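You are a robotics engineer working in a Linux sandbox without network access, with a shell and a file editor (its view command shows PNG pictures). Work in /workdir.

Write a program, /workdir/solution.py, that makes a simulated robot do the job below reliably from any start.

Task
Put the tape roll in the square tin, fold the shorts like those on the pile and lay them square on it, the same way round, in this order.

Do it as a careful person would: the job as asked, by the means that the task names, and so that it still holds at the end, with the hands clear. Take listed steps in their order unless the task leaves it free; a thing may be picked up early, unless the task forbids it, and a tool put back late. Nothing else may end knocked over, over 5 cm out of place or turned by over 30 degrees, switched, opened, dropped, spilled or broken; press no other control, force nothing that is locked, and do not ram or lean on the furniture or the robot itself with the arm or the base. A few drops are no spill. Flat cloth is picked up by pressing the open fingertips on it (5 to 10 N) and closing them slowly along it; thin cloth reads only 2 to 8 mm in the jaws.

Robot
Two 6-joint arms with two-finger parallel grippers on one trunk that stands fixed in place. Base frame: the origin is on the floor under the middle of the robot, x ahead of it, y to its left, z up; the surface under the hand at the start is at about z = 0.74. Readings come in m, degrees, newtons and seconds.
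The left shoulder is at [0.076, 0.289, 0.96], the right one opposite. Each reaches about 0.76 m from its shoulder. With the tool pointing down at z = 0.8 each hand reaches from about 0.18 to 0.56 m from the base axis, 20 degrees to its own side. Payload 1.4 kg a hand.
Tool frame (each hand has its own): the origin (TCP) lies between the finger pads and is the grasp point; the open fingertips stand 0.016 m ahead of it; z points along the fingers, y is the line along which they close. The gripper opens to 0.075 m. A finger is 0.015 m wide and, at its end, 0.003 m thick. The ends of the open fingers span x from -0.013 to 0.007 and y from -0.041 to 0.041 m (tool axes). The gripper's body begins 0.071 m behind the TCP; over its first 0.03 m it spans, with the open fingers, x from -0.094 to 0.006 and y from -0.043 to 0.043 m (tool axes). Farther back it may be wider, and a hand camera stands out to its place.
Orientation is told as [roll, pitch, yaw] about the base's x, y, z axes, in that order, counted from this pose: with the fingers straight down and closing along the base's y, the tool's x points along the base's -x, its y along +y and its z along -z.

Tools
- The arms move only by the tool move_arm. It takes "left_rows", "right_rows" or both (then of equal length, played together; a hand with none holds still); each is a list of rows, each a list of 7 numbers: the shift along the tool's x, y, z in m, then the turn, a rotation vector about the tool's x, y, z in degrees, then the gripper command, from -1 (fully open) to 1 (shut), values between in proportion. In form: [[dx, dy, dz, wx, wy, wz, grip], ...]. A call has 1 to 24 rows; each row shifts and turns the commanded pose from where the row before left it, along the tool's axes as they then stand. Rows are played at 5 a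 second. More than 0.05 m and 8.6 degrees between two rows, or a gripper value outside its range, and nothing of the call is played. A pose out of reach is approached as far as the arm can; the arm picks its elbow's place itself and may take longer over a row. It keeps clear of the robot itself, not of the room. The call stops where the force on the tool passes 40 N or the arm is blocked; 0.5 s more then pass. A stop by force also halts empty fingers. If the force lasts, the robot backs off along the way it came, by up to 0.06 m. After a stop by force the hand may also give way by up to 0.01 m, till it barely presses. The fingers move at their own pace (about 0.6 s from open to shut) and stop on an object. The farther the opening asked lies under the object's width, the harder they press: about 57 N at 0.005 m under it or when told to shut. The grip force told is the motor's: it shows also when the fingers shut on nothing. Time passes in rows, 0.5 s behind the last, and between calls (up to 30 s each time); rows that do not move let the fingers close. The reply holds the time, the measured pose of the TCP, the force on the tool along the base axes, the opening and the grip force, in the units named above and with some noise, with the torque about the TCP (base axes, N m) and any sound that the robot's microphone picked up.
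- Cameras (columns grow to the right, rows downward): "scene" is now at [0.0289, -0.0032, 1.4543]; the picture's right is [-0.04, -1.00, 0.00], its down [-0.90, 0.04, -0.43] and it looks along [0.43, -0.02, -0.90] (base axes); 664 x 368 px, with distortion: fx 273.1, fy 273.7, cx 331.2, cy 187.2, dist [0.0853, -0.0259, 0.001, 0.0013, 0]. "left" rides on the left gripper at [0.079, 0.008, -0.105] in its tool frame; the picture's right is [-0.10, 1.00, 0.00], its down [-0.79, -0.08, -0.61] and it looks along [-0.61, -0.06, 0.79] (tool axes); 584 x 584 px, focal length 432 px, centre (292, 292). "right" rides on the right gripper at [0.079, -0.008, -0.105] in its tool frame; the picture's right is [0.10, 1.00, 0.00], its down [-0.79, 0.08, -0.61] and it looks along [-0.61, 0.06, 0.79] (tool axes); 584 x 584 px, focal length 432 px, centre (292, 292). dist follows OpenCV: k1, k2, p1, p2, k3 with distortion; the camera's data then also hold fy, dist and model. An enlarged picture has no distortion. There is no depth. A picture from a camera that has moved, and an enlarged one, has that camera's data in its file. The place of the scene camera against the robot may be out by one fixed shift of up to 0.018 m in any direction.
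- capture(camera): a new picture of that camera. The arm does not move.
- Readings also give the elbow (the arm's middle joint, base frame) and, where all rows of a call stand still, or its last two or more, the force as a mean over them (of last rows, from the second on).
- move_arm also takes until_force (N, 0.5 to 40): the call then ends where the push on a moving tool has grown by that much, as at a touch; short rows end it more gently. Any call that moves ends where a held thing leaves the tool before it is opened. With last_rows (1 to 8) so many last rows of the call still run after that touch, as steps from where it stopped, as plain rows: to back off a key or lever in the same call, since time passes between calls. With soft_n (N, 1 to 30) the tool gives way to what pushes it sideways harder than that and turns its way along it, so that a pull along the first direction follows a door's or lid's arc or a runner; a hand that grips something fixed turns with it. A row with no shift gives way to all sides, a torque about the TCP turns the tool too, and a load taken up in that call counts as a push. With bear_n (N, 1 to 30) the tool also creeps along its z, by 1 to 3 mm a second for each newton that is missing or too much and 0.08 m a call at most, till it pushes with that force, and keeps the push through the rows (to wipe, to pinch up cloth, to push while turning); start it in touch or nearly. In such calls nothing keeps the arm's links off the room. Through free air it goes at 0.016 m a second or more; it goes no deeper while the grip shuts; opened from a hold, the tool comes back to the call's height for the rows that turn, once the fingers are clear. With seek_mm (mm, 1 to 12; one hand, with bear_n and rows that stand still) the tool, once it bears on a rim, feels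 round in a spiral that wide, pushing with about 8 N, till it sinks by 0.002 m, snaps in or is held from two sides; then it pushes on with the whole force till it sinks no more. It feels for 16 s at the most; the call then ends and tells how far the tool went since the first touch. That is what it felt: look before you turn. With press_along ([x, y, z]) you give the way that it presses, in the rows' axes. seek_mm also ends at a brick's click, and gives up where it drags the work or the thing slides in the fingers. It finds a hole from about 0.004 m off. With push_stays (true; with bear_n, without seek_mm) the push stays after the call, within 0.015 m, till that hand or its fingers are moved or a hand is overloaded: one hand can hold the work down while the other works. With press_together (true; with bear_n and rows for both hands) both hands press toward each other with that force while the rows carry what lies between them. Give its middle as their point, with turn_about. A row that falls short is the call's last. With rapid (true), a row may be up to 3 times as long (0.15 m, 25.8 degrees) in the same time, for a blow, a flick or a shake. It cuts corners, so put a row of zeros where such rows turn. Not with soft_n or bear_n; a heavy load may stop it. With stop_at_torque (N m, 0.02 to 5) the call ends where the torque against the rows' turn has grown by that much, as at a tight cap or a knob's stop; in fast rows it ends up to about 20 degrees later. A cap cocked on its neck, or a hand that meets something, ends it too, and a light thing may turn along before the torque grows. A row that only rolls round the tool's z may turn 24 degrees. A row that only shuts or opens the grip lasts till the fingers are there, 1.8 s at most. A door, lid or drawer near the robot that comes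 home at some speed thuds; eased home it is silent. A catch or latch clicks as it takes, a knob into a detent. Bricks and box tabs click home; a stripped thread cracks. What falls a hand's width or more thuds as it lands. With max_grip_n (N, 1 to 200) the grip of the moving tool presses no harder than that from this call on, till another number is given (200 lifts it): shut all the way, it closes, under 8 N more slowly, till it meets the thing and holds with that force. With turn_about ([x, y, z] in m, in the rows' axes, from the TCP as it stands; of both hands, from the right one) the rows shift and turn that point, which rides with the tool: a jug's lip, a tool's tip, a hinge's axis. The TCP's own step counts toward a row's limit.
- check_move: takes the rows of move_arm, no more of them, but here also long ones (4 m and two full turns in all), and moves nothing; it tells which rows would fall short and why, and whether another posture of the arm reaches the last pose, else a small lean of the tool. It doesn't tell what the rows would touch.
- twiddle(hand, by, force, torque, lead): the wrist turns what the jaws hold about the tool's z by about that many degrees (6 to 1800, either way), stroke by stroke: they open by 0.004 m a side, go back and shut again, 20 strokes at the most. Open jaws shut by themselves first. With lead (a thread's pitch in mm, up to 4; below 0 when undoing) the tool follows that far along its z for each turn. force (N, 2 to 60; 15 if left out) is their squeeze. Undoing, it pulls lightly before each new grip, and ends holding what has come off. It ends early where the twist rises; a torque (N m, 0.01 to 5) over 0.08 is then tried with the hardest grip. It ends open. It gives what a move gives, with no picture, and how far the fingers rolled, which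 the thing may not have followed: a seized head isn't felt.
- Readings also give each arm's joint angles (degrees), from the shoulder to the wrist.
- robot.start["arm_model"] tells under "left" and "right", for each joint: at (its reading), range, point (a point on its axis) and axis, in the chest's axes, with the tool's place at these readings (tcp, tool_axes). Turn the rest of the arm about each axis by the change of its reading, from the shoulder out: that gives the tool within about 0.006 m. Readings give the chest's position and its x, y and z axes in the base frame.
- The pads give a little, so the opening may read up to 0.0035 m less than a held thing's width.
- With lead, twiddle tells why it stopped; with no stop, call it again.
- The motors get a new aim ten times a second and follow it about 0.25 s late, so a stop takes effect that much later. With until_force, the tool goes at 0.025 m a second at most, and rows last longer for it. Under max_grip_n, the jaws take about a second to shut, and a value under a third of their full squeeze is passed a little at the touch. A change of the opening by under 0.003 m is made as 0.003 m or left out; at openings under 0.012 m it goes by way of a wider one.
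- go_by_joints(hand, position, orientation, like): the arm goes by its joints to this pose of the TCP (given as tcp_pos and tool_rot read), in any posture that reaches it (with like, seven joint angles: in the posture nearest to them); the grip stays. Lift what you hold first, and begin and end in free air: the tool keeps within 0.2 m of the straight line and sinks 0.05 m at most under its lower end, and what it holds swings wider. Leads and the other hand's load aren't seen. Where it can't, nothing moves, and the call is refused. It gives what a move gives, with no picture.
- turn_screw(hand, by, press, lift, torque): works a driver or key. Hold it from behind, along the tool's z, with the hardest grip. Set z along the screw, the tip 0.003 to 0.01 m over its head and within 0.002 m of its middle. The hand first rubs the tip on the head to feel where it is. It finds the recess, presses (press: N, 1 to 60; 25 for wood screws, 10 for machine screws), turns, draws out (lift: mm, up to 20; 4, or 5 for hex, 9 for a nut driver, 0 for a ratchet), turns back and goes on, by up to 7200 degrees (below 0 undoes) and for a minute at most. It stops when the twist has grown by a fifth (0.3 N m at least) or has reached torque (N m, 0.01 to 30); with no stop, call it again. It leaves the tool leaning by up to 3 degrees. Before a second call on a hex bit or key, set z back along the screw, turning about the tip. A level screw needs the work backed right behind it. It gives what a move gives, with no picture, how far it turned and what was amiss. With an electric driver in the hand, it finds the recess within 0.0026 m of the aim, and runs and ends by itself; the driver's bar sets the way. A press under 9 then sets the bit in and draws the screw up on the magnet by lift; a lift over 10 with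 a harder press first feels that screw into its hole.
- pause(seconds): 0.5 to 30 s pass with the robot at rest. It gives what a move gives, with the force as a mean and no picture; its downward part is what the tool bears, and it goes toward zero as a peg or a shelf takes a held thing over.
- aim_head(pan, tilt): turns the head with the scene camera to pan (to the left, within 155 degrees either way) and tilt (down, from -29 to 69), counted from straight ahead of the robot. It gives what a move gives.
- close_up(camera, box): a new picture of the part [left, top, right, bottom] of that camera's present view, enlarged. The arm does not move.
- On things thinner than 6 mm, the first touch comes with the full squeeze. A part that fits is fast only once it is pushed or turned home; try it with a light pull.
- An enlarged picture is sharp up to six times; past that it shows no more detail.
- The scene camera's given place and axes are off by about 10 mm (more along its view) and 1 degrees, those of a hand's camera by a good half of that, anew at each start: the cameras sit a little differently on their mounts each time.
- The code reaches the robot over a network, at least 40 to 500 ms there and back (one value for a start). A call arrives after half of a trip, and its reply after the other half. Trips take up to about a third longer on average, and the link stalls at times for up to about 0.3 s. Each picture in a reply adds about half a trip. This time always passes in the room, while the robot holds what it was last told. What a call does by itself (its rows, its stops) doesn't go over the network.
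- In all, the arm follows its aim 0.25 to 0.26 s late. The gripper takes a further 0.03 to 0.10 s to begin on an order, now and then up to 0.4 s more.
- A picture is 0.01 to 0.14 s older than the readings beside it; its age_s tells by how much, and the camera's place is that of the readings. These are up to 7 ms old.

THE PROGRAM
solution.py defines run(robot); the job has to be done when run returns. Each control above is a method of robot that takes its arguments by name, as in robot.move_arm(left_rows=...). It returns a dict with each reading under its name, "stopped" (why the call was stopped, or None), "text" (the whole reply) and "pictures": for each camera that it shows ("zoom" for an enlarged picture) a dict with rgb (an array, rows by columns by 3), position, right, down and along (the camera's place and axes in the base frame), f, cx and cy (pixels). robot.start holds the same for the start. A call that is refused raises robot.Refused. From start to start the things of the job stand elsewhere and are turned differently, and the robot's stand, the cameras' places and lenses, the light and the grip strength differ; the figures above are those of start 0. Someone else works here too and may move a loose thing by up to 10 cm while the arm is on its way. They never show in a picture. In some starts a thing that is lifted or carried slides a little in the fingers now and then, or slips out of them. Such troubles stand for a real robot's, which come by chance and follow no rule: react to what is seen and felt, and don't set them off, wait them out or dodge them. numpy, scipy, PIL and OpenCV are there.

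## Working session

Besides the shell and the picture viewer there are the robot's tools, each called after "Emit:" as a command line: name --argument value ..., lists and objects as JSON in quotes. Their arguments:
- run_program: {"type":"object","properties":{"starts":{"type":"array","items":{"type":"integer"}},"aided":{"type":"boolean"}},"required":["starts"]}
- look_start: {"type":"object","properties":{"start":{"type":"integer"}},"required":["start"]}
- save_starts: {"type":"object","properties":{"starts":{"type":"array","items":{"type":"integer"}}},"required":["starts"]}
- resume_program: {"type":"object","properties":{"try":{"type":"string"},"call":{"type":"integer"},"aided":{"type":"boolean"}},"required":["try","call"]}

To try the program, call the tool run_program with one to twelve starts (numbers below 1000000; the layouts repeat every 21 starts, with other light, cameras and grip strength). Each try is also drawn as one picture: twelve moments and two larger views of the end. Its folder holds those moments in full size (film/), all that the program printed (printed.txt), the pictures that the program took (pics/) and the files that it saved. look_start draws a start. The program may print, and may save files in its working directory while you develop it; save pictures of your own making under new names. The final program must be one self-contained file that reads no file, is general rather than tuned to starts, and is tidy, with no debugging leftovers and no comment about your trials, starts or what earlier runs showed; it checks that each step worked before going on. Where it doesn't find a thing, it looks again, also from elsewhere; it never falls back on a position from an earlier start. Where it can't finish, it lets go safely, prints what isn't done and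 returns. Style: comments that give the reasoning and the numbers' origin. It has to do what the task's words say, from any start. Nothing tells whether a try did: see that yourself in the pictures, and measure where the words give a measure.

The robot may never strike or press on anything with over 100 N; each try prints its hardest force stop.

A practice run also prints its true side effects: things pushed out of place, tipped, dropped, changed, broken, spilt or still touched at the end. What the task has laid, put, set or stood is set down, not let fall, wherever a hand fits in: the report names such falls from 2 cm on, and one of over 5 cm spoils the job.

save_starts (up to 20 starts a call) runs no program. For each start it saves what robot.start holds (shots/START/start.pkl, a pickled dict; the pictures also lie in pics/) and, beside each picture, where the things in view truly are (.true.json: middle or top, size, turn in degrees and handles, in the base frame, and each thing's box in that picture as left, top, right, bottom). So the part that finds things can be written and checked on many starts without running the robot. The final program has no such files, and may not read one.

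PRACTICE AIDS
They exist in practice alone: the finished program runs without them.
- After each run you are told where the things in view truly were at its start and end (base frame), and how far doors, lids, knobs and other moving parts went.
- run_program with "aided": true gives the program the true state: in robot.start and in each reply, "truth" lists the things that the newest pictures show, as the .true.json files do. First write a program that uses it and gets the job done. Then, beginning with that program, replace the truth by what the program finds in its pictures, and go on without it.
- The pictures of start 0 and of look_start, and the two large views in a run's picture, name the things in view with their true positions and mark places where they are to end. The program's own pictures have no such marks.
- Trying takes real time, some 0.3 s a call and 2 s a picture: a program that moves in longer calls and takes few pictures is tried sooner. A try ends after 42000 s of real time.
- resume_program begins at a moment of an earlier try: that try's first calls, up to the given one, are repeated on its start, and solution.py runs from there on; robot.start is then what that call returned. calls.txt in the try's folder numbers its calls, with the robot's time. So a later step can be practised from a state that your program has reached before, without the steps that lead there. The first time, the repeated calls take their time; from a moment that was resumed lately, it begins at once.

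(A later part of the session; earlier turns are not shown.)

```bash
cd /workdir && cat src/d_job.py; cat dev/hook.py dev/e3.py dev/build.py dev/logs.sh
```

```text
# ------------------------------------------------------------------- the job

VIEWS = [(0, 60), (0, 52), (-15, 62), (15, 62), (-30, 55)]  # the head's pan and tilt; the first shows the whole table
FLAT, HALVED, PILED = (0.003, 0.007), (0.004, 0.010), (0.007, 0.026)  # heights between which cloth edges lie
PILE_TOP = TABLE + 0.032

K = dict(rows=8, tilt=3, inset=0.012, short=0.003, F=22, FL=16, flap=0.283, stop=-0.008)


def clearance(point, tin):
    """How far a point lies outside the tin's rim; below 0 inside."""
    middle, heading = tin
    return np.max(abs(np.array(axes(heading)) @ (point - middle))) - 0.055


class Job:
    def __init__(self, robot):
        self.robot, self.arms = robot, Arms(robot)
        self.view = None
        self.mount = {h: np.zeros(3) for h in SIDE}

    # ---- looking

    def search(self, what, finder):
        """Clears the view and turns the head till finder makes something of its picture."""
        self.arms.park()
        for view in sorted(VIEWS, key=lambda v: v != self.view):
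            if view != self.view:
                self.robot.aim_head(pan=view[0], tilt=view[1])
                self.view = view
            found = finder(self.robot.capture(camera="scene")["pictures"]["scene"])
            if found is not None:
                return found
        raise Failed(f"can't see {what}")

    def garments(self, levels):
        """The shorts, with their edges at these heights, and the pile."""
        def finder(pic):
            low, high = cloths(pic, *levels), cloths(pic, *PILED)
            if len(low) < 2 or len(high) < 2:
                return None
            return max(low, key=lambda c: c.area), min(high, key=lambda c: c.area)

        return self.search("the shorts and the pile lying apart", finder)

    def hand_picture(self, hand):
        pic = self.robot.capture(camera=hand)["pictures"][hand]
        point, R = self.arms.pose(hand)
        pic = moved(pic, R @ self.mount[hand])
        return {**pic, "free": free_view(pic, point, R, self.arms.width(hand))}

    def approach(self, goals, way):
        """Comes to the waypoints along the same last stretch each time, so that friction and play repeat."""
        starts = {h: (p - way, R, opening) for h, (p, R, opening) in goals.items()}
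        if not self.arms.travel(starts) and not all(self.arms.travel({h: starts[h]}) for h in starts):
            raise Failed("an arm is blocked")
        self.arms.go(goals, step=0.02)

    def sight(self, poses, way, garments):
        """The level corrections that bring the fingertips truly to these poses."""
        corrections = {h: np.zeros(3) for h in poses}
        poses = dict(poses)
        for _ in range(5):
            self.approach({h: (p + corrections[h], R, OPEN) for h, (p, R) in poses.items()}, way)
            for hand, (point, R) in list(poses.items()):
                pic = self.hand_picture(hand)
                place = locate(pic, *self.arms.pose(hand), garments)
                if place is None:
                    poses[hand] = (point - 0.035 * pic["along"], R)  # stand back for a wider view
                    continue
                corrections[hand] += at(point - place, 0)
                if norm(at(point - place, 0)) < 0.018:  # what is left after so small a step is a few mm
                    del poses[hand]
            if not poses:
                return corrections
        raise Failed("the hand cameras don't show the cloth where the scene camera saw it")

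    def check_cameras(self):
        """Measures how the hand cameras sit, with the fingers held over the plain cloth."""
        shorts = shorts_frame(self.garments(FLAT)[0])
        hands = list(SIDE)
        for u in (-0.33, -0.38, -0.3):
            points = {h: shorts.point(u, 0.2 * SIDE[h], TABLE + 0.04) for h in hands}
            self.approach({h: (p, leaned(h, [p], tool(bearing(h, p))), OPEN) for h, p in points.items()}, -0.04 * Z)
            for hand in points:
                error = mount_error(self.hand_picture(hand), *self.arms.pose(hand))
                if error is not None:
                    self.mount[hand] = error
                    hands.remove(hand)
            if not hands:
                return

    # ---- the tape

    def stow_tape(self):
        def finder(pic):
            tape, tin = find_tape(pic), find_tin(pic, 0.42, high=(0.9, 0.4))
            return None if tape is None or tin is None else (tape, tin, cloths(pic, *FLAT))

        for _ in range(8):
            tape, tin, garments = self.search("the tape roll and the tin", finder)
            if clearance(tape, tin) < -0.02:  # its radius, less the camera's error
                return
            if self.pick_tape(tape, tin, garments):
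                self.place_tape(tin)
            self.arms.grip(["right"], max(0.06, self.arms.aim["right"][2]), max_grip_n=200)
            self.arms.shift(["right"], 0.09 * Z, step=0.03)
        raise Failed("the tape roll won't go into the tin")

    def centre_over(self, finder):
        """Steers the right hand over what finder sees in its camera. False if that is gone or far off."""
        for _ in range(4):
            point = self.arms.pose("right")[0]
            place = finder(self.hand_picture("right"), low=point - 0.18, high=point + 0.18)
            if place is None:
                return False
            error = at(place - point, 0)
            if not self.arms.shift(["right"], error, step=0.02):
                return False
            if norm(error) < 0.006:  # half the room between the roll and an open finger
                return True
        return False

    def lower_to(self, z):
        """Lowers the right hand slowly and tells whether it got down, or stands on something 15 mm high."""
        self.arms.shift(["right"], (z - self.arms.pose("right")[0][2]) * Z, step=0.008)
        return self.arms.pose("right")[0][2] < z + 0.01

    def pick_tape(self, tape, tin, garments):
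        # One lean that reaches both roll and tin keeps the roll level all the way.
        low = at(tape, TABLE)
        as_far = at(base("right") + norm((tin[0] - base("right"))[:2]) * axes(bearing("right", tape))[0], TABLE)

        def room(R):
            fingers = tape + np.outer([-0.04, 0.04], R[:, 1])
            gaps = [clearance(f, tin) - 0.015 for f in fingers] + [g.distance(fingers).min() for g in garments]
            return min(0.03, *gaps) - OPEN * abs(R[2, 1])

        R = max((leaned("right", [low, as_far], tool(bearing("right", tape) + roll))
                 for roll in sorted(range(-75, 91, 15), key=abs)), key=room)
        self.approach({"right": (at(tape, TABLE + 0.055), R, OPEN)}, -0.04 * Z)
        if not (self.centre_over(find_tape) and self.lower_to(TABLE + 0.002)):
            return False
        self.arms.grip(["right"], 0, max_grip_n=30)  # firm, yet gentle on the card core
        return self.holds_tape()

    def holds_tape(self):
        return self.arms.width("right") > 0.015

    def place_tape(self, tin):
        """Sets the held roll down in the tin or, if the tin isn't there, back where it was."""
        def tin_middle(pic, **region):
            found = find_tin(pic, 0.18, **region)  # the roll and the fingers hide half of the rim
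            return found and found[0]

        start, R, _ = self.arms.aim["right"]
        over = at(tin[0], TABLE + 0.05)
        # The fingers have the most room to open along a diagonal of the tin.
        swing = bearing("right", over) - bearing("right", start)
        diagonal = swing + (tin[1] - heading_of(R[:, 1]) - swing) % 90 - 45
        Q = rot(Z, diagonal if reaches("right", at(over, TABLE), rot(Z, diagonal) @ R) else swing) @ R
        self.arms.go({"right": (at(start, over[2]), R, 0)}, step=0.015)
        if not self.holds_tape():
            return
        over[2] += over[2] - self.arms.pose("right")[0][2]  # the arm sags
        self.arms.go({"right": (at(start, over[2]), R, 0)})
        if not self.holds_tape() or not self.arms.go({"right": (over, Q, 0)}, step=0.025):
            return
        if self.centre_over(tin_middle) and self.holds_tape() and self.lower_to(TABLE + 0.005):
            return
        if self.holds_tape():
            self.arms.go({"right": (at(self.arms.aim["right"][0], over[2]), Q, 0)})
            self.arms.go({"right": (at(start, over[2]), R, 0)}, step=0.025)
            self.lower_to(TABLE + 0.002)

    # ---- the shorts

    def pinch(self, poses, way, opening, forces):
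        """Presses the open fingertips on the cloth and shuts them slowly."""
        self.approach({h: (at(p, TABLE + 0.04), R, opening) for h, (p, R) in poses.items()}, way)
        self.arms.play({h: [(at(p, TABLE + z), R, opening) for z in (0.03, 0.02, 0.013, 0.006)] +
                        [(*pressing(h, at(p, TABLE), R, t * forces[h]), opening) for t in (0, 0.2, 0.45, 0.75, 1)]
                        for h, (p, R) in poses.items()})
        self.arms.grip(poses, *np.linspace(opening, 0.013, K["rows"])[1:], 0.006, 0, cloth=True)

    def unpinch(self, hands, opening):
        """Lets go of a ridge on the table without dragging it."""
        self.arms.play({h: [(at(self.arms.pose(h)[0], TABLE + z), self.arms.pose(h)[1], w) for z, w in
                            ((0.004, 0), (0.012, 0), (0.012, 0.02), (0.012, opening), (0.025, opening), (0.07, opening))]
                        for h in hands}, cloth=True)

    def fold_in_half(self):
        flat, pile = self.garments(FLAT)
        shorts = shorts_frame(flat)
        garments = with_hems(flat, shorts), pile
        along, across = shorts.coordinates(garments[0].outline)
        u = along.min() + 0.07
        half = np.ptp(across[abs(along - u) < 0.004]) / 2 - K["inset"]
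        start, end = shorts.point(u, half, TABLE + 0.04), shorts.point(u - 0.008, K["short"] - half, TABLE + 0.035)
        grips = (rot(shorts.u, -K["tilt"]) @ tool(shorts.heading, lean) for lean in range(0, 45, 3))
        R = next((R for R in grips if reaches("left", at(start, TABLE - 0.02), R)), None)
        if R is None:
            raise Failed("the left hem is out of reach")
        Q = leaned("left", [at(end - 0.06 * shorts.v, TABLE)], R)
        way = -0.04 * (shorts.v + Z)
        end = end + self.sight({"left": (end - 0.025 * shorts.u, Q)}, way, garments)["left"]
        start = start + self.sight({"left": (start - 0.03 * shorts.u, R)}, way, garments)["left"]
        for attempt in range(3):
            self.pinch({"left": (start - 0.005 * attempt * shorts.v, R)}, way, 0.05, {"left": 10 + 2 * attempt})
            if self.arms.width("left") > 0.0017:
                break
            self.unpinch(["left"], 0.05)
        deeper = (start - self.arms.pose("left")[0]) @ shorts.v * shorts.v
        start, end = start - deeper, end + deeper
        stroke = [(at(start + t * (end - start) + 0.03 * np.sin(np.pi * t) * shorts.u,
                      TABLE + 0.03 + 0.035 * min(1, 5 * t, 5 - 5 * t)), slerp(R, Q, t * t), 0) for t in np.linspace(0, 1, 19)]
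        self.arms.play({"left": stroke + [(at(end, TABLE + 0.01), Q, 0)]}, cloth=True)
        sweep = [(0, 0.01), (0.015, 0.01), (0.03, 0.01), (0.045, 0.01), (0.055, 0.013), (0.055, 0.05), (0.05, 0.09)]
        self.arms.play({"left": [(at(end - s * shorts.v, TABLE + z), Q, 0.03) for s, z in sweep]}, cloth=True)
        return shorts

    def take_up(self, shorts):
        halved, pile = self.garments(HALVED)
        garments = with_hems(halved, shorts), pile
        pile = pile_frame(pile)
        along, across = shorts.coordinates(garments[0].outline)
        u = -K["flap"]
        fold, seam = across[abs(along - u - 0.05) < 0.02].max(), across[abs(along - u - 0.02) < 0.004].min()
        points = {"left": shorts.point(u, fold - 0.047, TABLE + 0.045), "right": shorts.point(u, seam + 0.045, TABLE + 0.045)}
        stances = sorted(((yaw, lean) for yaw in range(0, 46, 5) for lean in range(26, 39, 2)), key=lambda s: 1.5 * s[0] + s[1])
        holds = {}
        for h, p in points.items():
            grips = (tool(shorts.heading - SIDE[h] * (90 - yaw), lean) for yaw, lean in stances)
            holds[h] = (p, next(R for R in grips if reaches(h, at(p, TABLE), R, 0.5)))
        ends = {h: (pile.point(K["stop"], 0.004 + shorts.coordinates(p)[1] - fold, PILE_TOP + 0.045),
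                    rot(Z, pile.heading - shorts.heading) @ R) for h, (p, R) in holds.items()}
        views = {h: p + 0.03 * pile.u + 0.045 * SIDE[h] * pile.v for h, (p, _) in ends.items()}
        fix = self.sight({h: (p, pitched(h, p, ends[h][1], pile.v, 55)) for h, p in views.items()}, -0.04 * (pile.u + Z), garments)
        ends = {h: (p + fix[h], R) for h, (p, R) in ends.items()}
        self.arms.shift(SIDE, 0.06 * Z)
        way = 0.03 * shorts.v - 0.04 * Z
        fix = self.sight({h: (p - 0.1 * shorts.u + 0.04 * SIDE[h] * shorts.v + 0.015 * Z, R) for h, (p, R) in holds.items()}, way, garments)
        holds = {h: (p + fix[h], R) for h, (p, R) in holds.items()}
        thin = SIDE
        for attempt in range(3):
            if attempt:
                self.unpinch(thin, OPEN)
            self.pinch({h: holds[h] for h in thin}, way, OPEN, {"left": K["FL"] + 4 * attempt, "right": K["F"] + 3 * attempt})
            thin = [h for h in SIDE if self.arms.width(h) < 0.0053]
            if not thin:
                break
        self.arms.go({h: (at(p, TABLE + 0.08), R, 0) for h, (p, R) in holds.items()}, step=0.03, cloth=True)
        return pile, ends

    def spread(self, pile, ends, ahead, throw):
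        span = norm(ends["left"][0] - ends["right"][0])

        def pose(hand, s, height, lead=0):
            point = at(ends[hand][0] + s * pile.u, PILE_TOP + height)
            if hand == "right":
                point += lead * pile.u + (span - np.sqrt(span ** 2 - lead ** 2)) * pile.v
            return point, pitched(hand, point, ends[hand][1], pile.v, np.interp(height, [0.02, 0.12], [55, 70])), 0

        far = next(s for s in np.arange(ahead, -0.1, -0.005)
                   if all(pose(h, s + w[0], *w[1:])[1] is not None for h in SIDE for w in throw[::-1]))
        swing = {h: [pose(h, far + s, height, lead) for s, height, lead in throw] for h in SIDE}
        for h in SIDE:
            R = swing[h][-2][1]
            swing[h] = [(p, R if reaches(h, p, R) else Q, 0) for p, Q, _ in swing[h][:-1]] + swing[h][-1:]
        paths = {}
        for h in SIDE:
            (p, R, _), (q, Q, _) = self.arms.aim[h], swing[h][0]
            paths[h] = [(at(p + (q - p) * t ** 2.5, p[2] + (q[2] - p[2]) * min(1, 1.6 * t)), slerp(R, Q, min(1, 1.4 * t)), 0)
                        for t in np.sin(np.linspace(0, np.pi / 2, 19)[1:])]
        self.arms.play(paths, cloth=True)
        self.robot.pause(seconds=0.5)
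        self.arms.play({h: swing[h][1:] for h in SIDE}, cloth=True, rapid=True)
        self.landed(far)
        _, height, lead = throw[-1]
        self.arms.play({h: [pose(h, far * t, 0.018 + (height - 0.018) * t ** 1.3, lead * t) for t in np.linspace(1, 0, 10)[1:]]
                        for h in SIDE}, cloth=True)

    def landed(self, far):
        pass

    def let_go(self):
        self.arms.grip(SIDE, 0.025)
        self.arms.play({h: [(p + s * (Z - R[:, 2]), R, opening) for s in (0.01, 0.024, 0.04, 0.07)]
                        for h, (p, R, opening) in self.arms.aim.items()}, cloth=True)


# ==== development only
import pickle, builtins, time, traceback
LOG = open('log.txt', 'w')
def log(*a): builtins.print(*a, file=LOG, flush=True)
HEMS = [[0.2965, 0.1975], [0.2695, 0.2555], [0.275, 0.2665], [0.214, 0.186], [0.2865, 0.2805], [0.2135, 0.282], [0.2965, 0.16], [0.277, 0.29], [0.246, 0.276], [0.187, 0.174], [0.271, 0.274], [0.255, 0.306], [0.306, 0.226], [0.194, 0.1845], [0.282, 0.234], [0.2935, 0.173], [0.212, 0.1665], [0.243, 0.248], [0.2285, 0.203], [0.2945, 0.293]]
PILES = @PILES@
def things(r):
    t = r.get("truth", []); return t["things"] if isinstance(t, dict) else t
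def mm(v): return "(" + ",".join(f"{1000*x:.0f}" for x in v) + ")"
class G: pass
def setup(robot):
    G.robot = robot; t = [t for t in things(robot.start) if t["name"] == "blue work shorts"][0]; C = np.array(t["own_corners"])
    hem = at((C[0] + C[1]) / 2, 0); G.k = int(np.argmin([norm(hem[:2] - q) for q in HEMS]))
    G.shorts = Frame(None, hem, heading_of((C[2] + C[3]) / 2 - hem)); x, y, a = PILES[G.k]; G.pile = Frame(None, np.array([x, y, 0]), a)
    log("pile", G.k, x, y, a)
def report(tag, frame, zoom=True):
    c = project(G.robot.capture(camera="scene")["pictures"]["scene"], frame.point(0.2, -0.15)) if not hasattr(frame, "c") else frame.c; frame.c = c
    r = G.robot.close_up(camera="scene", box=[int(c[0] - 130), max(0, int(c[1] - 90)), int(c[0] + 130), int(c[1] + 100)])
    for t in things(r):
        if t["name"] == "blue work shorts":
            C = np.array(t["own_corners"] + [t["neck"]]); a, b = frame.coordinates(C)
            log(tag, " ".join(f"{n}({x*100:.1f},{y*100:.1f},{(c[2]-TABLE)*100:.1f})" for n, x, y, c in zip(("HL", "HR", "WR", "WL", "N"), a, b, C)), "top", t["top_z"], t["lies_open"], "w", mm([G.job.arms.width(h) * 10 for h in SIDE]))
def wrap(cls, name, after):
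    f = getattr(cls, name)
    def g(self, *a, **k):
        r = f(self, *a, **k); after(self, r, *a, **k); return r
    setattr(cls, name, g)
def _play(self, r, paths, **k):
    if not r: log("  PLAY failed", round(self.reply["time"], 1), self.reply["stopped"], [(k, v) for k, v in self.reply.items() if "reach" in k])
wrap(Arms, "play", _play)
wrap(Job, "sight", lambda s, r, *a: log("  sight", r and {h[0]: mm(v[:2]) for h, v in r.items()}))
wrap(Job, "check_cameras", lambda s, r: log("  mount", {h[0]: mm(v) for h, v in s.mount.items()}))
wrap(Job, "pick_tape", lambda s, r, *a: log("  pick", r, mm(s.arms.pose("right")[0]), s.arms.width("right")))
wrap(Job, "place_tape", lambda s, r, *a: log("  place", mm(s.arms.pose("right")[0]), s.arms.width("right"), s.arms.reply["time"]))
wrap(Job, "pinch", lambda s, r, poses, *a: log("  pinch", *[f"{h[0]} w={s.arms.width(h)*1000:.1f} d={mm(s.arms.pose(h)[0]-at(p,TABLE))} r={np.round(R@turn_between(R,s.arms.pose(h)[1])).astype(int)} F={np.round(s.arms.reply[h+'_force']).astype(int)}" for h, (p, R) in poses.items()]))
_locate = locate
def locate(pic, point, R, garments):
    r = _locate(pic, point, R, garments); log("    locate", None if r is None else mm(r - point)); return r
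class Spy:
    def __init__(s, r): s.r = r
    def __getattr__(s, n): return getattr(s.r, n)
    def move_arm(s, **k):
        t = s.r.pause(seconds=0.5)["time"] if k.get("rapid") and getattr(G, "timing", 0) else None
        r = s.r.move_arm(**k)
        if t: log("    rapid", len(k["left_rows"]), round(r["time"] - t, 2))
        if r["stopped"]: log("    stop", round(r["time"], 1), r["stopped"][:70])
        return r
V = dict(U=[(-.22, .32, 0), (-.09, .28, 0), (0, .32, 0), (0, .175, 0), (0, .045, 0)],
         L=[(-.22, .32, 0), (-.09, .28, 0), (0, .32, .02), (0, .18, .045), (0, .045, .05)],
         D=[(-.24, .31, 0), (-.11, .305, 0), (-.005, .335, 0), (0, .19, 0), (0, .045, 0)],
         C=[(-.2, .315, 0), (-.1, .315, 0), (0, .315, .02), (0, .175, .045), (0, .05, .05)])
def run(robot):
    setup(robot); k = G.k; G.job = job = Job(Spy(robot))
    K.update(rows=(7, 14)[k % 2], tilt=(2, 4)[k // 2 % 2])
    log("variant", K["rows"], K["tilt"])
    job.check_cameras()
    for _ in range(2):
        shorts = job.fold_in_half(); job.arms.park(); report("folded", G.shorts)
        if job.garments(HALVED)[0].area < 0.2: break
    pile, ends = job.take_up(shorts)
    Job.landed = lambda s, far: report(f"  landed {far:.3f}", G.pile)
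    for n in np.roll(list(V), k)[:2]:
        job.spread(pile, ends, 0.12 if k not in (2, 16, 17, 3, 9, 15) else 0.22, V[n]); report("laid " + n, G.pile)
    job.spread(pile, ends, 0.22, V["U"])
    job.let_go(); job.arms.park(); report("end", G.pile)
"""build.py [experiment] : joins the parts into solution.py"""
import sys,glob,pickle
s=''.join(open(f).read() for f in sorted(glob.glob('/workdir/src/[a-z]_*.py')))
if len(sys.argv)>1:
    L=pickle.load(open('/workdir/dev/layouts.pkl','rb'))
    s+=open('/workdir/dev/hook.py').read().replace('@PILES@',str([[round(float(x),4) for x in (*L[k]['o'][:2],L[k]['ppsi'])] for k in range(20)]))+open(f'/workdir/dev/{sys.argv[1]}.py').read()
open('/workdir/solution.py','w').write(s)
r=$1; shift; for d in $(ls -d runs/${r}_start* | sort -t t -k3 -n); do echo -n "== ${d##*start} "; grep -vE "${1:-locate \(|mount}" $d/log.txt | sed -E 's/stopped in //; s/ hand\): the held thing.*/)/; s/^pile ([0-9]+).*/L\1/; s/ r=\[[^]]*\] F=\[[^]]*\]//g; s/'"'"'//g' | tr -s ' ' | cut -c1-190 | tr '\n' '|' | sed -E 's/\|( ?(landed|laid|end|folded))/\n\1/g'; echo; done
```

```bash
cd /workdir && bash dev/logs.sh 019; ls runs/019_start93 runs/019_start93/pics | head -80; cat dev/loc.py dev/mont.py dev/piles.py dev/tops.py dev/u1.py
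```

```text
== 84 L0|variant 7 2| sight {l: (-9,-4)}| sight {l: (-9,25)}| pinch l w=3.9 d=(-1,-10,1)
folded HL(1.6,-32.3,1.6) HR(0.2,-31.8,0.2) WR(48.0,-19.6,0.5) WL(47.9,-18.2,1.5) N(47.6,-0.2,1.5) top 0.77 0.51 w (745,750)| sight {l: (1,-6), r: (0,-11)}| sight {l: (-5,17), r: (-1,-2)}| pinch l w=7.8 d=(5,-4,2) r w=8.0 d=(0,3,-3)
 landed 0.080 HL(9.6,-25.9,3.3) HR(15.3,-29.8,3.4) WR(28.1,-22.0,0.1) WL(28.7,-21.9,2.5) N(30.6,-3.2,1.2) top 0.837 0.27 w (73,61)
laid U HL(9.5,-25.8,3.4) HR(15.3,-29.6,3.4) WR(26.6,-21.6,3.2) WL(25.0,-20.6,5.5) N(27.3,-2.9,5.9) top 0.817 0.31 w (75,61)
 landed 0.080 HL(15.4,-21.6,3.3) HR(20.4,-27.3,3.3) WR(31.7,-17.6,0.1) WL(31.5,-17.2,1.8) N(30.1,1.6,1.7) top 0.835 0.25 w (71,61)
laid L HL(11.1,-23.3,3.4) HR(14.9,-29.5,3.4) WR(26.8,-21.1,3.3) WL(25.0,-20.4,5.5) N(27.2,-2.3,5.6) top 0.817 0.31 w (71,61)
 landed 0.080 HL(11.8,-23.4,3.3) HR(16.5,-29.5,3.4) WR(28.9,-21.8,0.1) WL(29.3,-21.3,2.7) N(30.5,-2.6,1.1) top 0.834 0.26 w (70,61)
end HL(10.7,-23.6,3.4) HR(15.0,-29.7,3.4) WR(26.9,-22.0,3.0) WL(25.2,-21.0,5.5) N(27.6,-2.8,5.2) top 0.802 0.32 w (750,750)|
== 88 L4|variant 7 2| sight {l: (-11,12)}| sight {l: (-20,1)}| pinch l w=2.5 d=(0,-9,3)
folded HL(1.0,-30.3,2.9) HR(0.1,-31.8,0.3) WR(48.0,-19.7,0.4) WL(47.3,-18.1,1.5) N(47.6,-0.3,1.7) top 0.772 0.51 w (745,750)| sight {l: (-7,18), r: (-11,-10)}| sight {l: (-26,26), r: (-6,-3)}| stop 72.1 row 2 (right)| pinch l w=4.5 d=(-20,-1,-1) r w=8.0 d=(-1,2,-3)| pinch l w=8.8 d=(-18,-2,-1)
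 landed 0.120 HL(15.2,-26.8,3.3) HR(21.6,-26.6,3.3) WR(33.3,-19.4,0.2) WL(32.5,-19.7,1.9) N(31.0,-0.7,0.9) top 0.839 0.27 w (65,65)
laid U HL(12.8,-27.6,3.4) HR(17.6,-26.6,3.8) WR(28.0,-19.9,3.3) WL(24.0,-20.7,5.6) N(25.5,-2.1,5.8) top 0.824 0.31 w (47,65)
 landed 0.120 HL(23.6,-23.8,3.2) HR(27.5,-22.2,0.8) WR(32.7,-14.9,0.1) WL(35.9,-13.8,4.4) N(29.3,3.0,0.4) top 0.84 0.26 w (47,65)
laid L HL(14.8,-26.7,3.3) HR(19.0,-25.7,3.6) WR(28.6,-17.8,2.2) WL(24.1,-20.0,5.8) N(25.0,-1.1,5.7) top 0.823 0.31 w (47,65)
 landed 0.160 HL(23.2,-25.4,3.2) HR(16.8,-11.0,3.4) WR(19.8,0.5,3.0) WL(36.1,-19.6,1.6) N(34.0,0.0,0.4) top 0.838 0.3 w (45,65)
end HL(14.3,-26.6,3.4) HR(16.3,-11.0,3.3) WR(19.7,0.5,2.7) WL(23.9,-21.0,5.5) N(24.8,-1.6,5.5) top 0.809 0.35 w (750,750)|
== 90 L6|variant 7 4| sight {l: (31,7)}| sight {l: (8,1)}| pinch l w=3.6 d=(0,-9,2)
folded HL(1.3,-31.2,1.9) HR(0.1,-31.8,0.2) WR(48.0,-19.7,0.5) WL(47.8,-18.2,1.6) N(47.7,-0.1,1.4) top 0.769 0.51 w (749,750)| sight {l: (38,27), r: (49,-26)}| sight {l: (15,25), r: (28,-8)}| pinch l w=3.4 d=(-16,-0,-3) r w=7.5 d=(2,3,1)| pinch l w=4.5 d=(-14,-1,-3)| pinch l w=6.7 d=(-12,-1,-3)
 landed 0.120 HL(9.0,-20.9,3.3) HR(11.5,-20.4,3.3) WR(32.4,-12.4,0.1) WL(32.3,-13.0,1.5) N(29.8,5.9,1.0) top 0.833 0.26 w (39,43)
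laid D HL(5.7,-20.8,3.3) HR(8.9,-21.0,3.3) WR(29.8,-14.0,2.9) WL(27.0,-15.5,5.2) N(27.0,3.2,5.3) top 0.815 0.33 w (39,43)
 landed 0.120 HL(14.1,-19.8,3.3) HR(17.3,-19.0,3.3) WR(18.7,-14.0,3.6) WL(28.3,-10.7,1.6) N(27.0,-2.4,3.0) top 0.836 0.21 w (39,43)
laid C HL(8.3,-21.1,3.3) HR(14.1,-21.6,3.3) WR(18.0,-15.1,3.4) WL(26.6,-14.2,4.3) N(25.3,-1.1,4.3) top 0.82 0.29 w (39,43)
 landed 0.140 HL(11.6,-20.7,3.3) HR(17.3,-20.6,3.3) WR(23.2,-14.3,3.6) WL(34.8,-13.6,0.9) N(31.5,-1.0,0.1) top 0.828 0.25 w (39,43)
end HL(7.4,-21.1,3.3) HR(13.9,-21.4,3.3) WR(18.4,-13.3,3.6) WL(27.2,-14.8,2.7) N(27.2,1.3,2.8) top 0.807 0.32 w (750,750)|
== 91 L7|variant 14 4| sight {l: (1,-0)}| sight {l: (-12,33)}| pinch l w=7.2 d=(2,7,3)
folded HL(-0.2,-33.0,2.2) HR(0.2,-31.8,0.1) WR(47.9,-19.4,0.4) WL(46.3,-21.0,0.8) N(46.9,-2.3,2.9) top 0.773 0.52 w (749,749)| sight {l: (6,7), r: (19,6)}| sight {l: (2,28), r: (3,28)}| stop 76.7 row 5 (right)| pinch l w=7.6 d=(3,-3,-1) r w=7.6 d=(4,4,-1)
 landed 0.120 HL(16.3,-20.0,3.3) HR(19.3,-22.4,3.3) WR(33.1,-10.5,0.1) WL(34.0,-12.9,0.8) N(28.9,5.9,0.9) top 0.834 0.24 w (57,53)
laid L HL(10.3,-21.2,3.3) HR(15.2,-26.1,3.3) WR(28.4,-13.8,3.5) WL(25.7,-17.4,4.6) N(25.1,1.8,5.9) top 0.807 0.32 w (57,53)
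 landed 0.120 HL(16.3,-19.2,3.3) HR(19.1,-22.8,3.3) WR(33.9,-13.8,0.2) WL(33.7,-17.3,0.9) N(32.2,2.4,1.3) top 0.824 0.26 w (53,53)
laid D HL(11.7,-20.1,3.3) HR(15.8,-24.5,3.3) WR(28.6,-14.1,3.4) WL(25.9,-18.1,4.8) N(25.7,1.2,5.8) top 0.812 0.32 w (53,53)
 landed 0.195 HL(23.8,-17.8,3.3) HR(24.8,-23.2,0.1) WR(29.4,-12.0,0.2) WL(40.0,-17.7,1.0) N(39.2,1.9,1.7) top 0.825 0.25 w (53,49)| PLAY failed 115.8 None [(left hand out of reach, approached as far as the arm can, "row 1 (row 1: the arm cant take that pose from this posture; short by 0.0 m and 4.0 degrees)")]
end HL(11.7,-18.5,3.3) HR(16.8,-26.9,3.3) WR(28.1,-13.7,1.9) WL(25.8,-18.4,4.8) N(25.7,1.1,5.9) top 0.812 0.32 w (749,749)|
== 93 L9|variant 14 2|
== 96 L12|variant 7 2| sight {l: (13,-7)}| sight {l: (3,-0)}| pinch l w=3.2 d=(1,-10,2)
folded HL(1.8,-32.2,1.6) HR(0.1,-31.8,0.2) WR(47.9,-19.5,0.6) WL(47.2,-15.5,1.3) N(47.3,-0.1,1.9) top 0.783 0.51 w (751,751)| sight {l: (21,-8), r: (18,-9)}| sight {l: (10,14), r: (11,4)}| stop 71.1 row 1 (left)| stop 73.2 row 4 (right)| pinch l w=5.2 d=(-0,-4,-1) r w=5.8 d=(0,1,-1)| pinch l w=7.8 d=(1,-2,-2)
 landed 0.080 HL(10.9,-24.6,3.3) HR(14.6,-27.2,3.3) WR(28.5,-16.7,2.6) WL(28.5,-14.4,4.9) N(25.5,2.3,2.3) top 0.83 0.26 w (67,52)
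laid U HL(10.9,-24.6,3.3) HR(14.6,-27.2,3.4) WR(26.4,-16.6,3.7) WL(24.5,-14.6,5.6) N(22.5,2.9,4.1) top 0.81 0.3 w (67,52)
 landed 0.080 HL(14.5,-24.3,3.3) HR(18.4,-25.6,3.3) WR(28.2,-13.9,3.4) WL(27.5,-11.3,5.0) N(22.3,3.6,0.1) top 0.834 0.22 w (67,52)
laid L HL(13.0,-24.6,3.3) HR(16.9,-26.2,3.4) WR(26.4,-15.0,3.7) WL(24.3,-13.7,5.5) N(21.2,4.0,3.0) top 0.812 0.3 w (67,52)
 landed 0.080 HL(11.6,-24.6,3.3) HR(16.0,-26.6,3.4) WR(28.1,-16.2,3.2) WL(27.8,-14.2,5.1) N(25.2,2.5,1.4) top 0.83 0.25 w (67,52)| PLAY failed 140.6 None [(left hand out of reach, approached as far as the arm can, "row 1 (row 1: the arm cant take that pose from this posture; short by 0.0 m and 3.0 degrees)")]
end HL(11.1,-24.8,3.3) HR(15.9,-26.6,3.4) WR(26.5,-15.7,3.7) WL(24.6,-14.1,5.6) N(22.0,3.6,2.9) top 0.811 0.3 w (748,751)|
== 97 L13|variant 14 2| sight {l: (4,-12)}| sight {l: (1,7)}| pinch l w=2.4 d=(-2,-1,2)
folded HL(1.3,-31.5,1.8) HR(0.2,-31.9,0.2) WR(48.0,-19.5,0.5) WL(47.7,-18.2,1.6) N(47.5,-0.0,1.4) top 0.769 0.51 w (746,750)| sight {l: (0,-5), r: (-2,2)}| sight {l: (5,4), r: (19,47)}| stop 75.6 row 6 (left)| pinch l w=8.7 d=(-3,-4,3) r w=3.6 d=(18,9,8)| pinch r w=4.9 d=(13,4,3)| pinch r w=2.0 d=(15,4,0)
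 landed 0.120 HL(13.8,-20.3,3.4) HR(6.0,-12.7,3.9) WR(13.1,-6.2,3.3) WL(19.5,-12.3,3.3) N(27.8,1.0,0.1) top 0.838 0.18 w (66,20)
laid C HL(12.1,-20.6,4.0) HR(5.8,-12.7,3.3) WR(13.1,-6.3,3.3) WL(18.8,-12.5,3.3) N(22.8,4.5,3.9) top 0.822 0.25 w (66,20)
 landed 0.120 HL(22.0,-20.9,3.9) HR(13.1,-11.7,3.3) WR(23.2,-7.6,3.4) WL(33.5,-15.3,0.6) N(32.4,3.4,2.3) top 0.823 0.25 w (66,20)
laid U HL(19.5,-21.1,3.3) HR(10.8,-11.8,3.3) WR(20.6,-7.3,3.4) WL(25.9,-14.7,2.9) N(24.9,3.1,3.2) top 0.815 0.28 w (66,20)
 landed 0.220 HL(30.3,-22.2,0.1) HR(26.2,-11.4,0.2) WR(44.7,-11.3,-0.8) WL(41.4,-17.6,0.8) N(41.7,1.4,2.3) top 0.824 0.26 w (65,20)
end HL(21.0,-22.7,0.1) HR(17.4,-10.9,0.1) WR(29.7,-9.3,0.1) WL(26.3,-15.6,0.8) N(25.4,3.0,2.0) top 0.807 0.3 w (750,748)|
== 102 L18|variant 7 4| sight {l: (-16,-18)}| sight {l: (-10,34)}| pinch l w=2.2 d=(-4,-2,-0)
folded HL(1.0,-32.8,1.6) HR(0.2,-31.8,0.2) WR(47.9,-19.4,0.5) WL(47.7,-18.5,1.2) N(47.6,-0.4,1.8) top 0.769 0.51 w (745,751)| sight {l: (-9,-15), r: (-3,-3)}| sight {l: (-6,10), r: (-10,7)}| stop 66.2 row 5 (left)| pinch l w=8.4 d=(5,-4,4) r w=6.5 d=(-11,1,-0)
 landed 0.120 HL(16.3,-23.5,3.3) HR(18.3,-26.3,3.3) WR(25.6,-19.3,3.3) WL(33.9,-18.4,0.8) N(30.1,-4.6,0.1) top 0.826 0.26 w (73,54)
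laid D HL(12.8,-24.9,3.3) HR(14.5,-27.5,3.4) WR(18.2,-18.8,3.5) WL(26.4,-18.0,4.3) N(25.3,-2.8,4.1) top 0.816 0.3 w (78,54)
 landed 0.120 HL(21.3,-20.3,3.4) HR(23.6,-23.4,1.6) WR(17.3,-19.2,3.3) WL(23.0,-19.0,3.6) N(22.1,-7.5,3.4) top 0.836 0.18 w (73,54)
laid C HL(13.3,-24.3,3.3) HR(15.9,-29.4,3.3) WR(17.0,-19.1,4.0) WL(23.3,-19.0,3.7) N(22.1,-6.5,3.7) top 0.822 0.27 w (76,54)
 landed 0.175 HL(24.5,-22.9,1.3) HR(26.0,-25.9,0.1) WR(31.3,-16.7,0.6) WL(38.5,-17.6,0.6) N(36.9,0.1,0.9) top 0.826 0.25 w (73,54)
end HL(14.1,-25.2,3.5) HR(15.7,-28.3,3.4) WR(27.7,-17.8,1.8) WL(26.0,-19.4,4.5) N(25.7,-1.5,6.4) top 0.808 0.32 w (751,748)|
runs/019_start93:
calls.txt
film
film.png
log.txt
pics
printed.txt
solution.py

runs/019_start93/pics:
000_left.json
000_left.png
000_right.json
000_right.png
000_scene.json
000_scene.png
005_scene.json
005_scene.png
008_left.json
008_left.png
009_right.json
009_right.png
012_scene.json
012_scene.png
016_left.json
016_left.png
019_left.json
019_left.png
023_left.json
023_left.png
026_left.json
026_left.png
030_left.json
030_left.png
"""loc.py dir:pic ... : replays locate and draws the scene outlines into the hand pictures"""
exec(open('/workdir/dev/u1.py').read())
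import os
def case(d,n):
    f=glob.glob(f'{d}/pics/{int(n):03d}_*.png')[0]; h=f.split('_')[-1][:-4]; pic=load(f); p,R=pose_of(pic,h)
    m=[l for l in open(d+'/log.txt') if 'mount' in l][0]; m=np.array(eval(eval(m.split('mount')[1])[h[0]]))/1000
    pic=moved(pic,R@m); pic['free']=free_view(pic,p,R,OPEN)
    sc=load([s for s in sorted(glob.glob(d+'/pics/*scene.png')) if s<f][-1])
    low=max(cloths(sc,*FLAT),key=lambda c:c.area)
    g=(low if low.area>0.2 else max(cloths(sc,*HALVED),key=lambda c:c.area),min(cloths(sc,*PILED),key=lambda c:c.area))
    f=shorts_frame(max(cloths(load(sorted(glob.glob(d+'/pics/*scene.png'))[1]),*FLAT),key=lambda c:c.area))
    return pic,p,R,(with_hems(g[0],f),g[1])
if __name__=='__main__':
    src=open('src/c_vision.py').read(); a=src.index('def locate'); exec(re.sub(r'    return point \+.*','    return fit.x*spread,(round(fitting,2),*(doubt[:2]*1000).round()),rim,abs(distance(fit.x, rim) * weight) < 1.5',src[a:]))
    ims=[]
    for arg in sys.argv[1:]:
        d,n=arg.split(':'); pic,p,R,g=case('runs/'+d.replace('s','_start'),n); r=locate(pic,p,R,g); im=np.uint8(255*(pic['rgb']/255)**0.7)
        if r is not None:
            e,fit,rim,ok=r; print(arg,(e*[1000,1000,1000,57,57,57]).round(1),*fit,len(rim)); cam=moved(pic,e[:3],e[3:],p)
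            for c in g:
                for z in c.levels:
                    o=c.outline+z*Z; o=o[(o-cam['position'])@cam['along']>0.03]
                    for q in project(cam,o): cv2.circle(im,tuple(np.int32(np.clip(q,-9,999))),1,(255,255,0))
            for q,k in zip(rim,ok): cv2.circle(im,tuple(map(int,q)),2,(0,255,0) if k else (255,0,0),-1)
        cv2.putText(im,arg,(3,20),0,0.7,(255,0,0),2); ims.append(cv2.resize(im,(380,380),interpolation=cv2.INTER_AREA))
    while len(ims)%4: ims.append(ims[0]*0)
    cv2.imwrite('m0.png',np.vstack([np.hstack(ims[i:i+4]) for i in range(0,len(ims),4)])[...,::-1])
import sys
from PIL import Image, ImageDraw
out=sys.argv[1]; cols=int(sys.argv[2]); w=int(sys.argv[3]); fs=sys.argv[4:]
ims=[]
for f in fs:
    box=None
    if '@' in f: f,box=f.split('@'); box=tuple(map(int,box.split(',')))
    a=Image.open(f).convert('RGB')
    if box: a=a.crop(box)
    a=a.resize((w,int(a.height*w/a.width)),Image.LANCZOS)
    ImageDraw.Draw(a).text((3,3),f.split('/')[-1],fill=(255,255,0)); ims.append(a)
rows=[ims[i:i+cols] for i in range(0,len(ims),cols)]
H=sum(max(a.height for a in r) for r in rows)
im=Image.new('RGB',(w*cols,H)); y=0
for r in rows:
    for j,a in enumerate(r): im.paste(a,(j*w,y))
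    y+=max(a.height for a in r)
im.save(out)
"""piles.py run idx cols : top-down views in the pile's frame from the idx-th zooms"""
import sys, glob, json, re, numpy as np, cv2
sys.path.insert(0,'dev'); from vis import *
run=sys.argv[1]; idx=[int(i) for i in sys.argv[2].split(',')]; cols=int(sys.argv[3]); res=float(sys.argv[4]) if len(sys.argv)>4 else 0.0016
ds=sorted(glob.glob(f'runs/{run}_start*'),key=lambda d:int(d.split('start')[1])); ims=[]
for i in idx:
  for d in ds:
    zs=sorted(glob.glob(d+'/pics/*zoom.png'))
    if len(zs)<2: continue
    pic=load(zs[i])
    l=[l for l in open(d+'/log.txt') if l.startswith('pile ')][0].replace('np.float64','')
    _,x,y,a=map(float,re.findall(r'-?\d+\.?\d*',l)[:4]); a=np.radians(a); U=np.array([np.cos(a),np.sin(a),0]); V=np.array([-U[1],U[0],0]); o=np.array([x,y,0.772])
    B,A=np.meshgrid(np.arange(0.08,-0.4,-res),np.arange(0.36,-0.07,-res)); W=o+A[...,None]*U+B[...,None]*V-pic['position']
    z=W@pic['along']; im=cv2.remap(pic['rgb'],np.float32(W@pic['right']/z*pic['f']+pic['cx']),np.float32(W@pic['down']/z*pic['f']+pic['cy']),cv2.INTER_LINEAR)
    im=np.clip(255*(im/255.)**0.8*1.35,0,255).astype(np.uint8)
    cv2.polylines(im,[np.int32([((0.08-v)/res,(0.36-u)/res) for u,v in [(-0.004,0.006),(0.268,0.006),(0.268,-0.19),(0.205,-0.22),(0.205,-0.311),(-0.004,-0.28)]])],True,(255,255,0),1)
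    cv2.putText(im,d.split('start')[1],(3,14),0,0.5,(255,0,0),2); ims.append(im)
while len(ims)%cols: ims.append(np.zeros_like(ims[0]))
cv2.imwrite('m0.png',np.vstack([np.hstack(ims[i:i+cols]) for i in range(0,len(ims),cols)])[...,::-1])
"""tops.py run idx [cols] : top-down views round the shorts from the idx-th zoom of each start of a run"""
import sys, glob, json, re, numpy as np, cv2
sys.path.insert(0,'dev'); from vis import *
run=sys.argv[1]; idx=[int(i) for i in sys.argv[2].split(',')]; cols=int(sys.argv[3]); hx=float(sys.argv[4]); hy=float(sys.argv[5]); res=float(sys.argv[6]) if len(sys.argv)>6 else 0.0016
ds=sorted(glob.glob(f'runs/{run}_start*'),key=lambda d:int(d.split('start')[1]))
ims=[]
for i in idx:
  for d in ds:
    zs=sorted(glob.glob(d+'/pics/*zoom.png'))
    H,W=int(2*hx/res),int(2*hy/res)
    if not -len(zs)<=i<len(zs): ims.append(np.zeros((H,W,3),np.uint8)); continue
    pic=load(zs[i]); im,_=top(pic,z=0.755,x=(0.1,0.9),y=(-0.12,0.6),res=0.005); f=im.astype(int)
    m=(f[...,2]>f[...,1]+25).astype(np.uint8); m=cv2.erode(m,np.ones((5,5))); n,lab,st,ce=cv2.connectedComponentsWithStats(m); k=1+np.argmax(st[1:,4])
    cx=0.9-(st[k,1]+st[k,3]/2)*0.005; cy=0.6-(st[k,0]+st[k,2]/2)*0.005
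    im,_=top(pic,z=0.755,x=(cx-hx,cx+hx),y=(cy-hy,cy+hy),res=res); im=cv2.resize(im,(W,H))
    im=np.clip(255*(im/255.)**0.8*1.35,0,255).astype(np.uint8)
    cv2.putText(im,d.split('start')[1],(3,14),0,0.5,(255,0,0),2); ims.append(im)
while len(ims)%cols: ims.append(np.zeros_like(ims[0]))
cv2.imwrite('m0.png',np.vstack([np.hstack(ims[i:i+cols]) for i in range(0,len(ims),cols)])[...,::-1])
import sys; sys.path.insert(0,'/workdir/dev')
import glob
exec(''.join(open(f).read() for f in sorted(glob.glob('/workdir/src/[a-z]_*.py'))))
from vis import load
import json
CAM={'left':([0.079,0.008,-0.105],[-0.10,1,0],[-0.79,-0.08,-0.61],[-0.61,-0.06,0.79]),'right':([0.079,-0.008,-0.105],[0.10,1,0],[-0.79,0.08,-0.61],[-0.61,0.06,0.79])}
def pose_of(pic,h):
    p,r,d,a=map(np.array,CAM[h]); A=np.column_stack([r,d,a]); U,_,Vt=np.linalg.svd(A); A=U@Vt
    R=np.column_stack([pic['right'],pic['down'],pic['along']])@A.T
    return pic['position']-R@p+tip(R),R
```

View /workdir/start0/pics/000_scene.png

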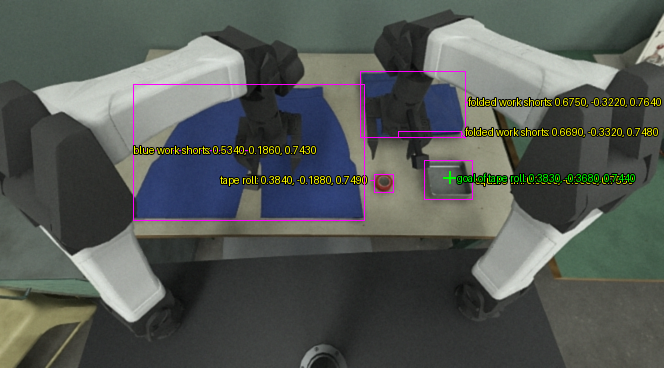

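```bash
cd /workdir && cat runs/019_start93/log.txt; grep -n "locate" runs/019_start97/log.txt; python dev/loc.py 019s93:16 019s93:19 019s93:23 019s93:30 019s97:44 019s97:45 019s97:48 019s93:26
```

```text
pile 9 0.3476 -0.2183 11.0848
variant 14 2
  mount {'l': '(0,6,6)', 'r': '(-7,3,0)'}
    locate (-56,8,-3)
    locate (-2,7,-0)
    locate (-60,10,-3)
    locate (-2,8,-0)
    locate (-52,9,-2)
4:    locate (-2,10,0)
6:    locate (1,-10,-2)
10:    locate (-1,4,-1)
11:    locate (-8,-5,-3)
13:    locate (-9,-3,-1)
14:    locate (-17,-42,-2)
15:    locate (-18,-45,-0)
019s93:16 [-55.8   7.6  -2.6  -0.    0.8   1. ] 1.0 2.0 3.0 45
019s93:19 [-2.3  7.  -0.1 -0.   0.3  2.3] 1.0 6.0 1.0 46
019s93:23 [-58.8   9.4  -2.9   0.1   0.9   1. ] 1.0 3.0 2.0 41
019s93:30 [-50.9   7.9  -2.4   0.1   0.7   1.2] 1.0 3.0 2.0 44
019s97:44 [-11.7  -5.2  -2.3   1.4  -1.8  -0.9] 0.97 2.0 2.0 70
019s97:45 [-17.  -42.4  -2.   -0.1   3.2  -2. ] 0.95 2.0 1.0 80
019s97:48 [-18.  -45.6   0.4  -0.4   1.8  -1.8] 0.99 2.0 1.0 83
019s93:26 [-1.8  7.2  0.  -0.   0.4  2.3] 1.0 6.0 1.0 45
```

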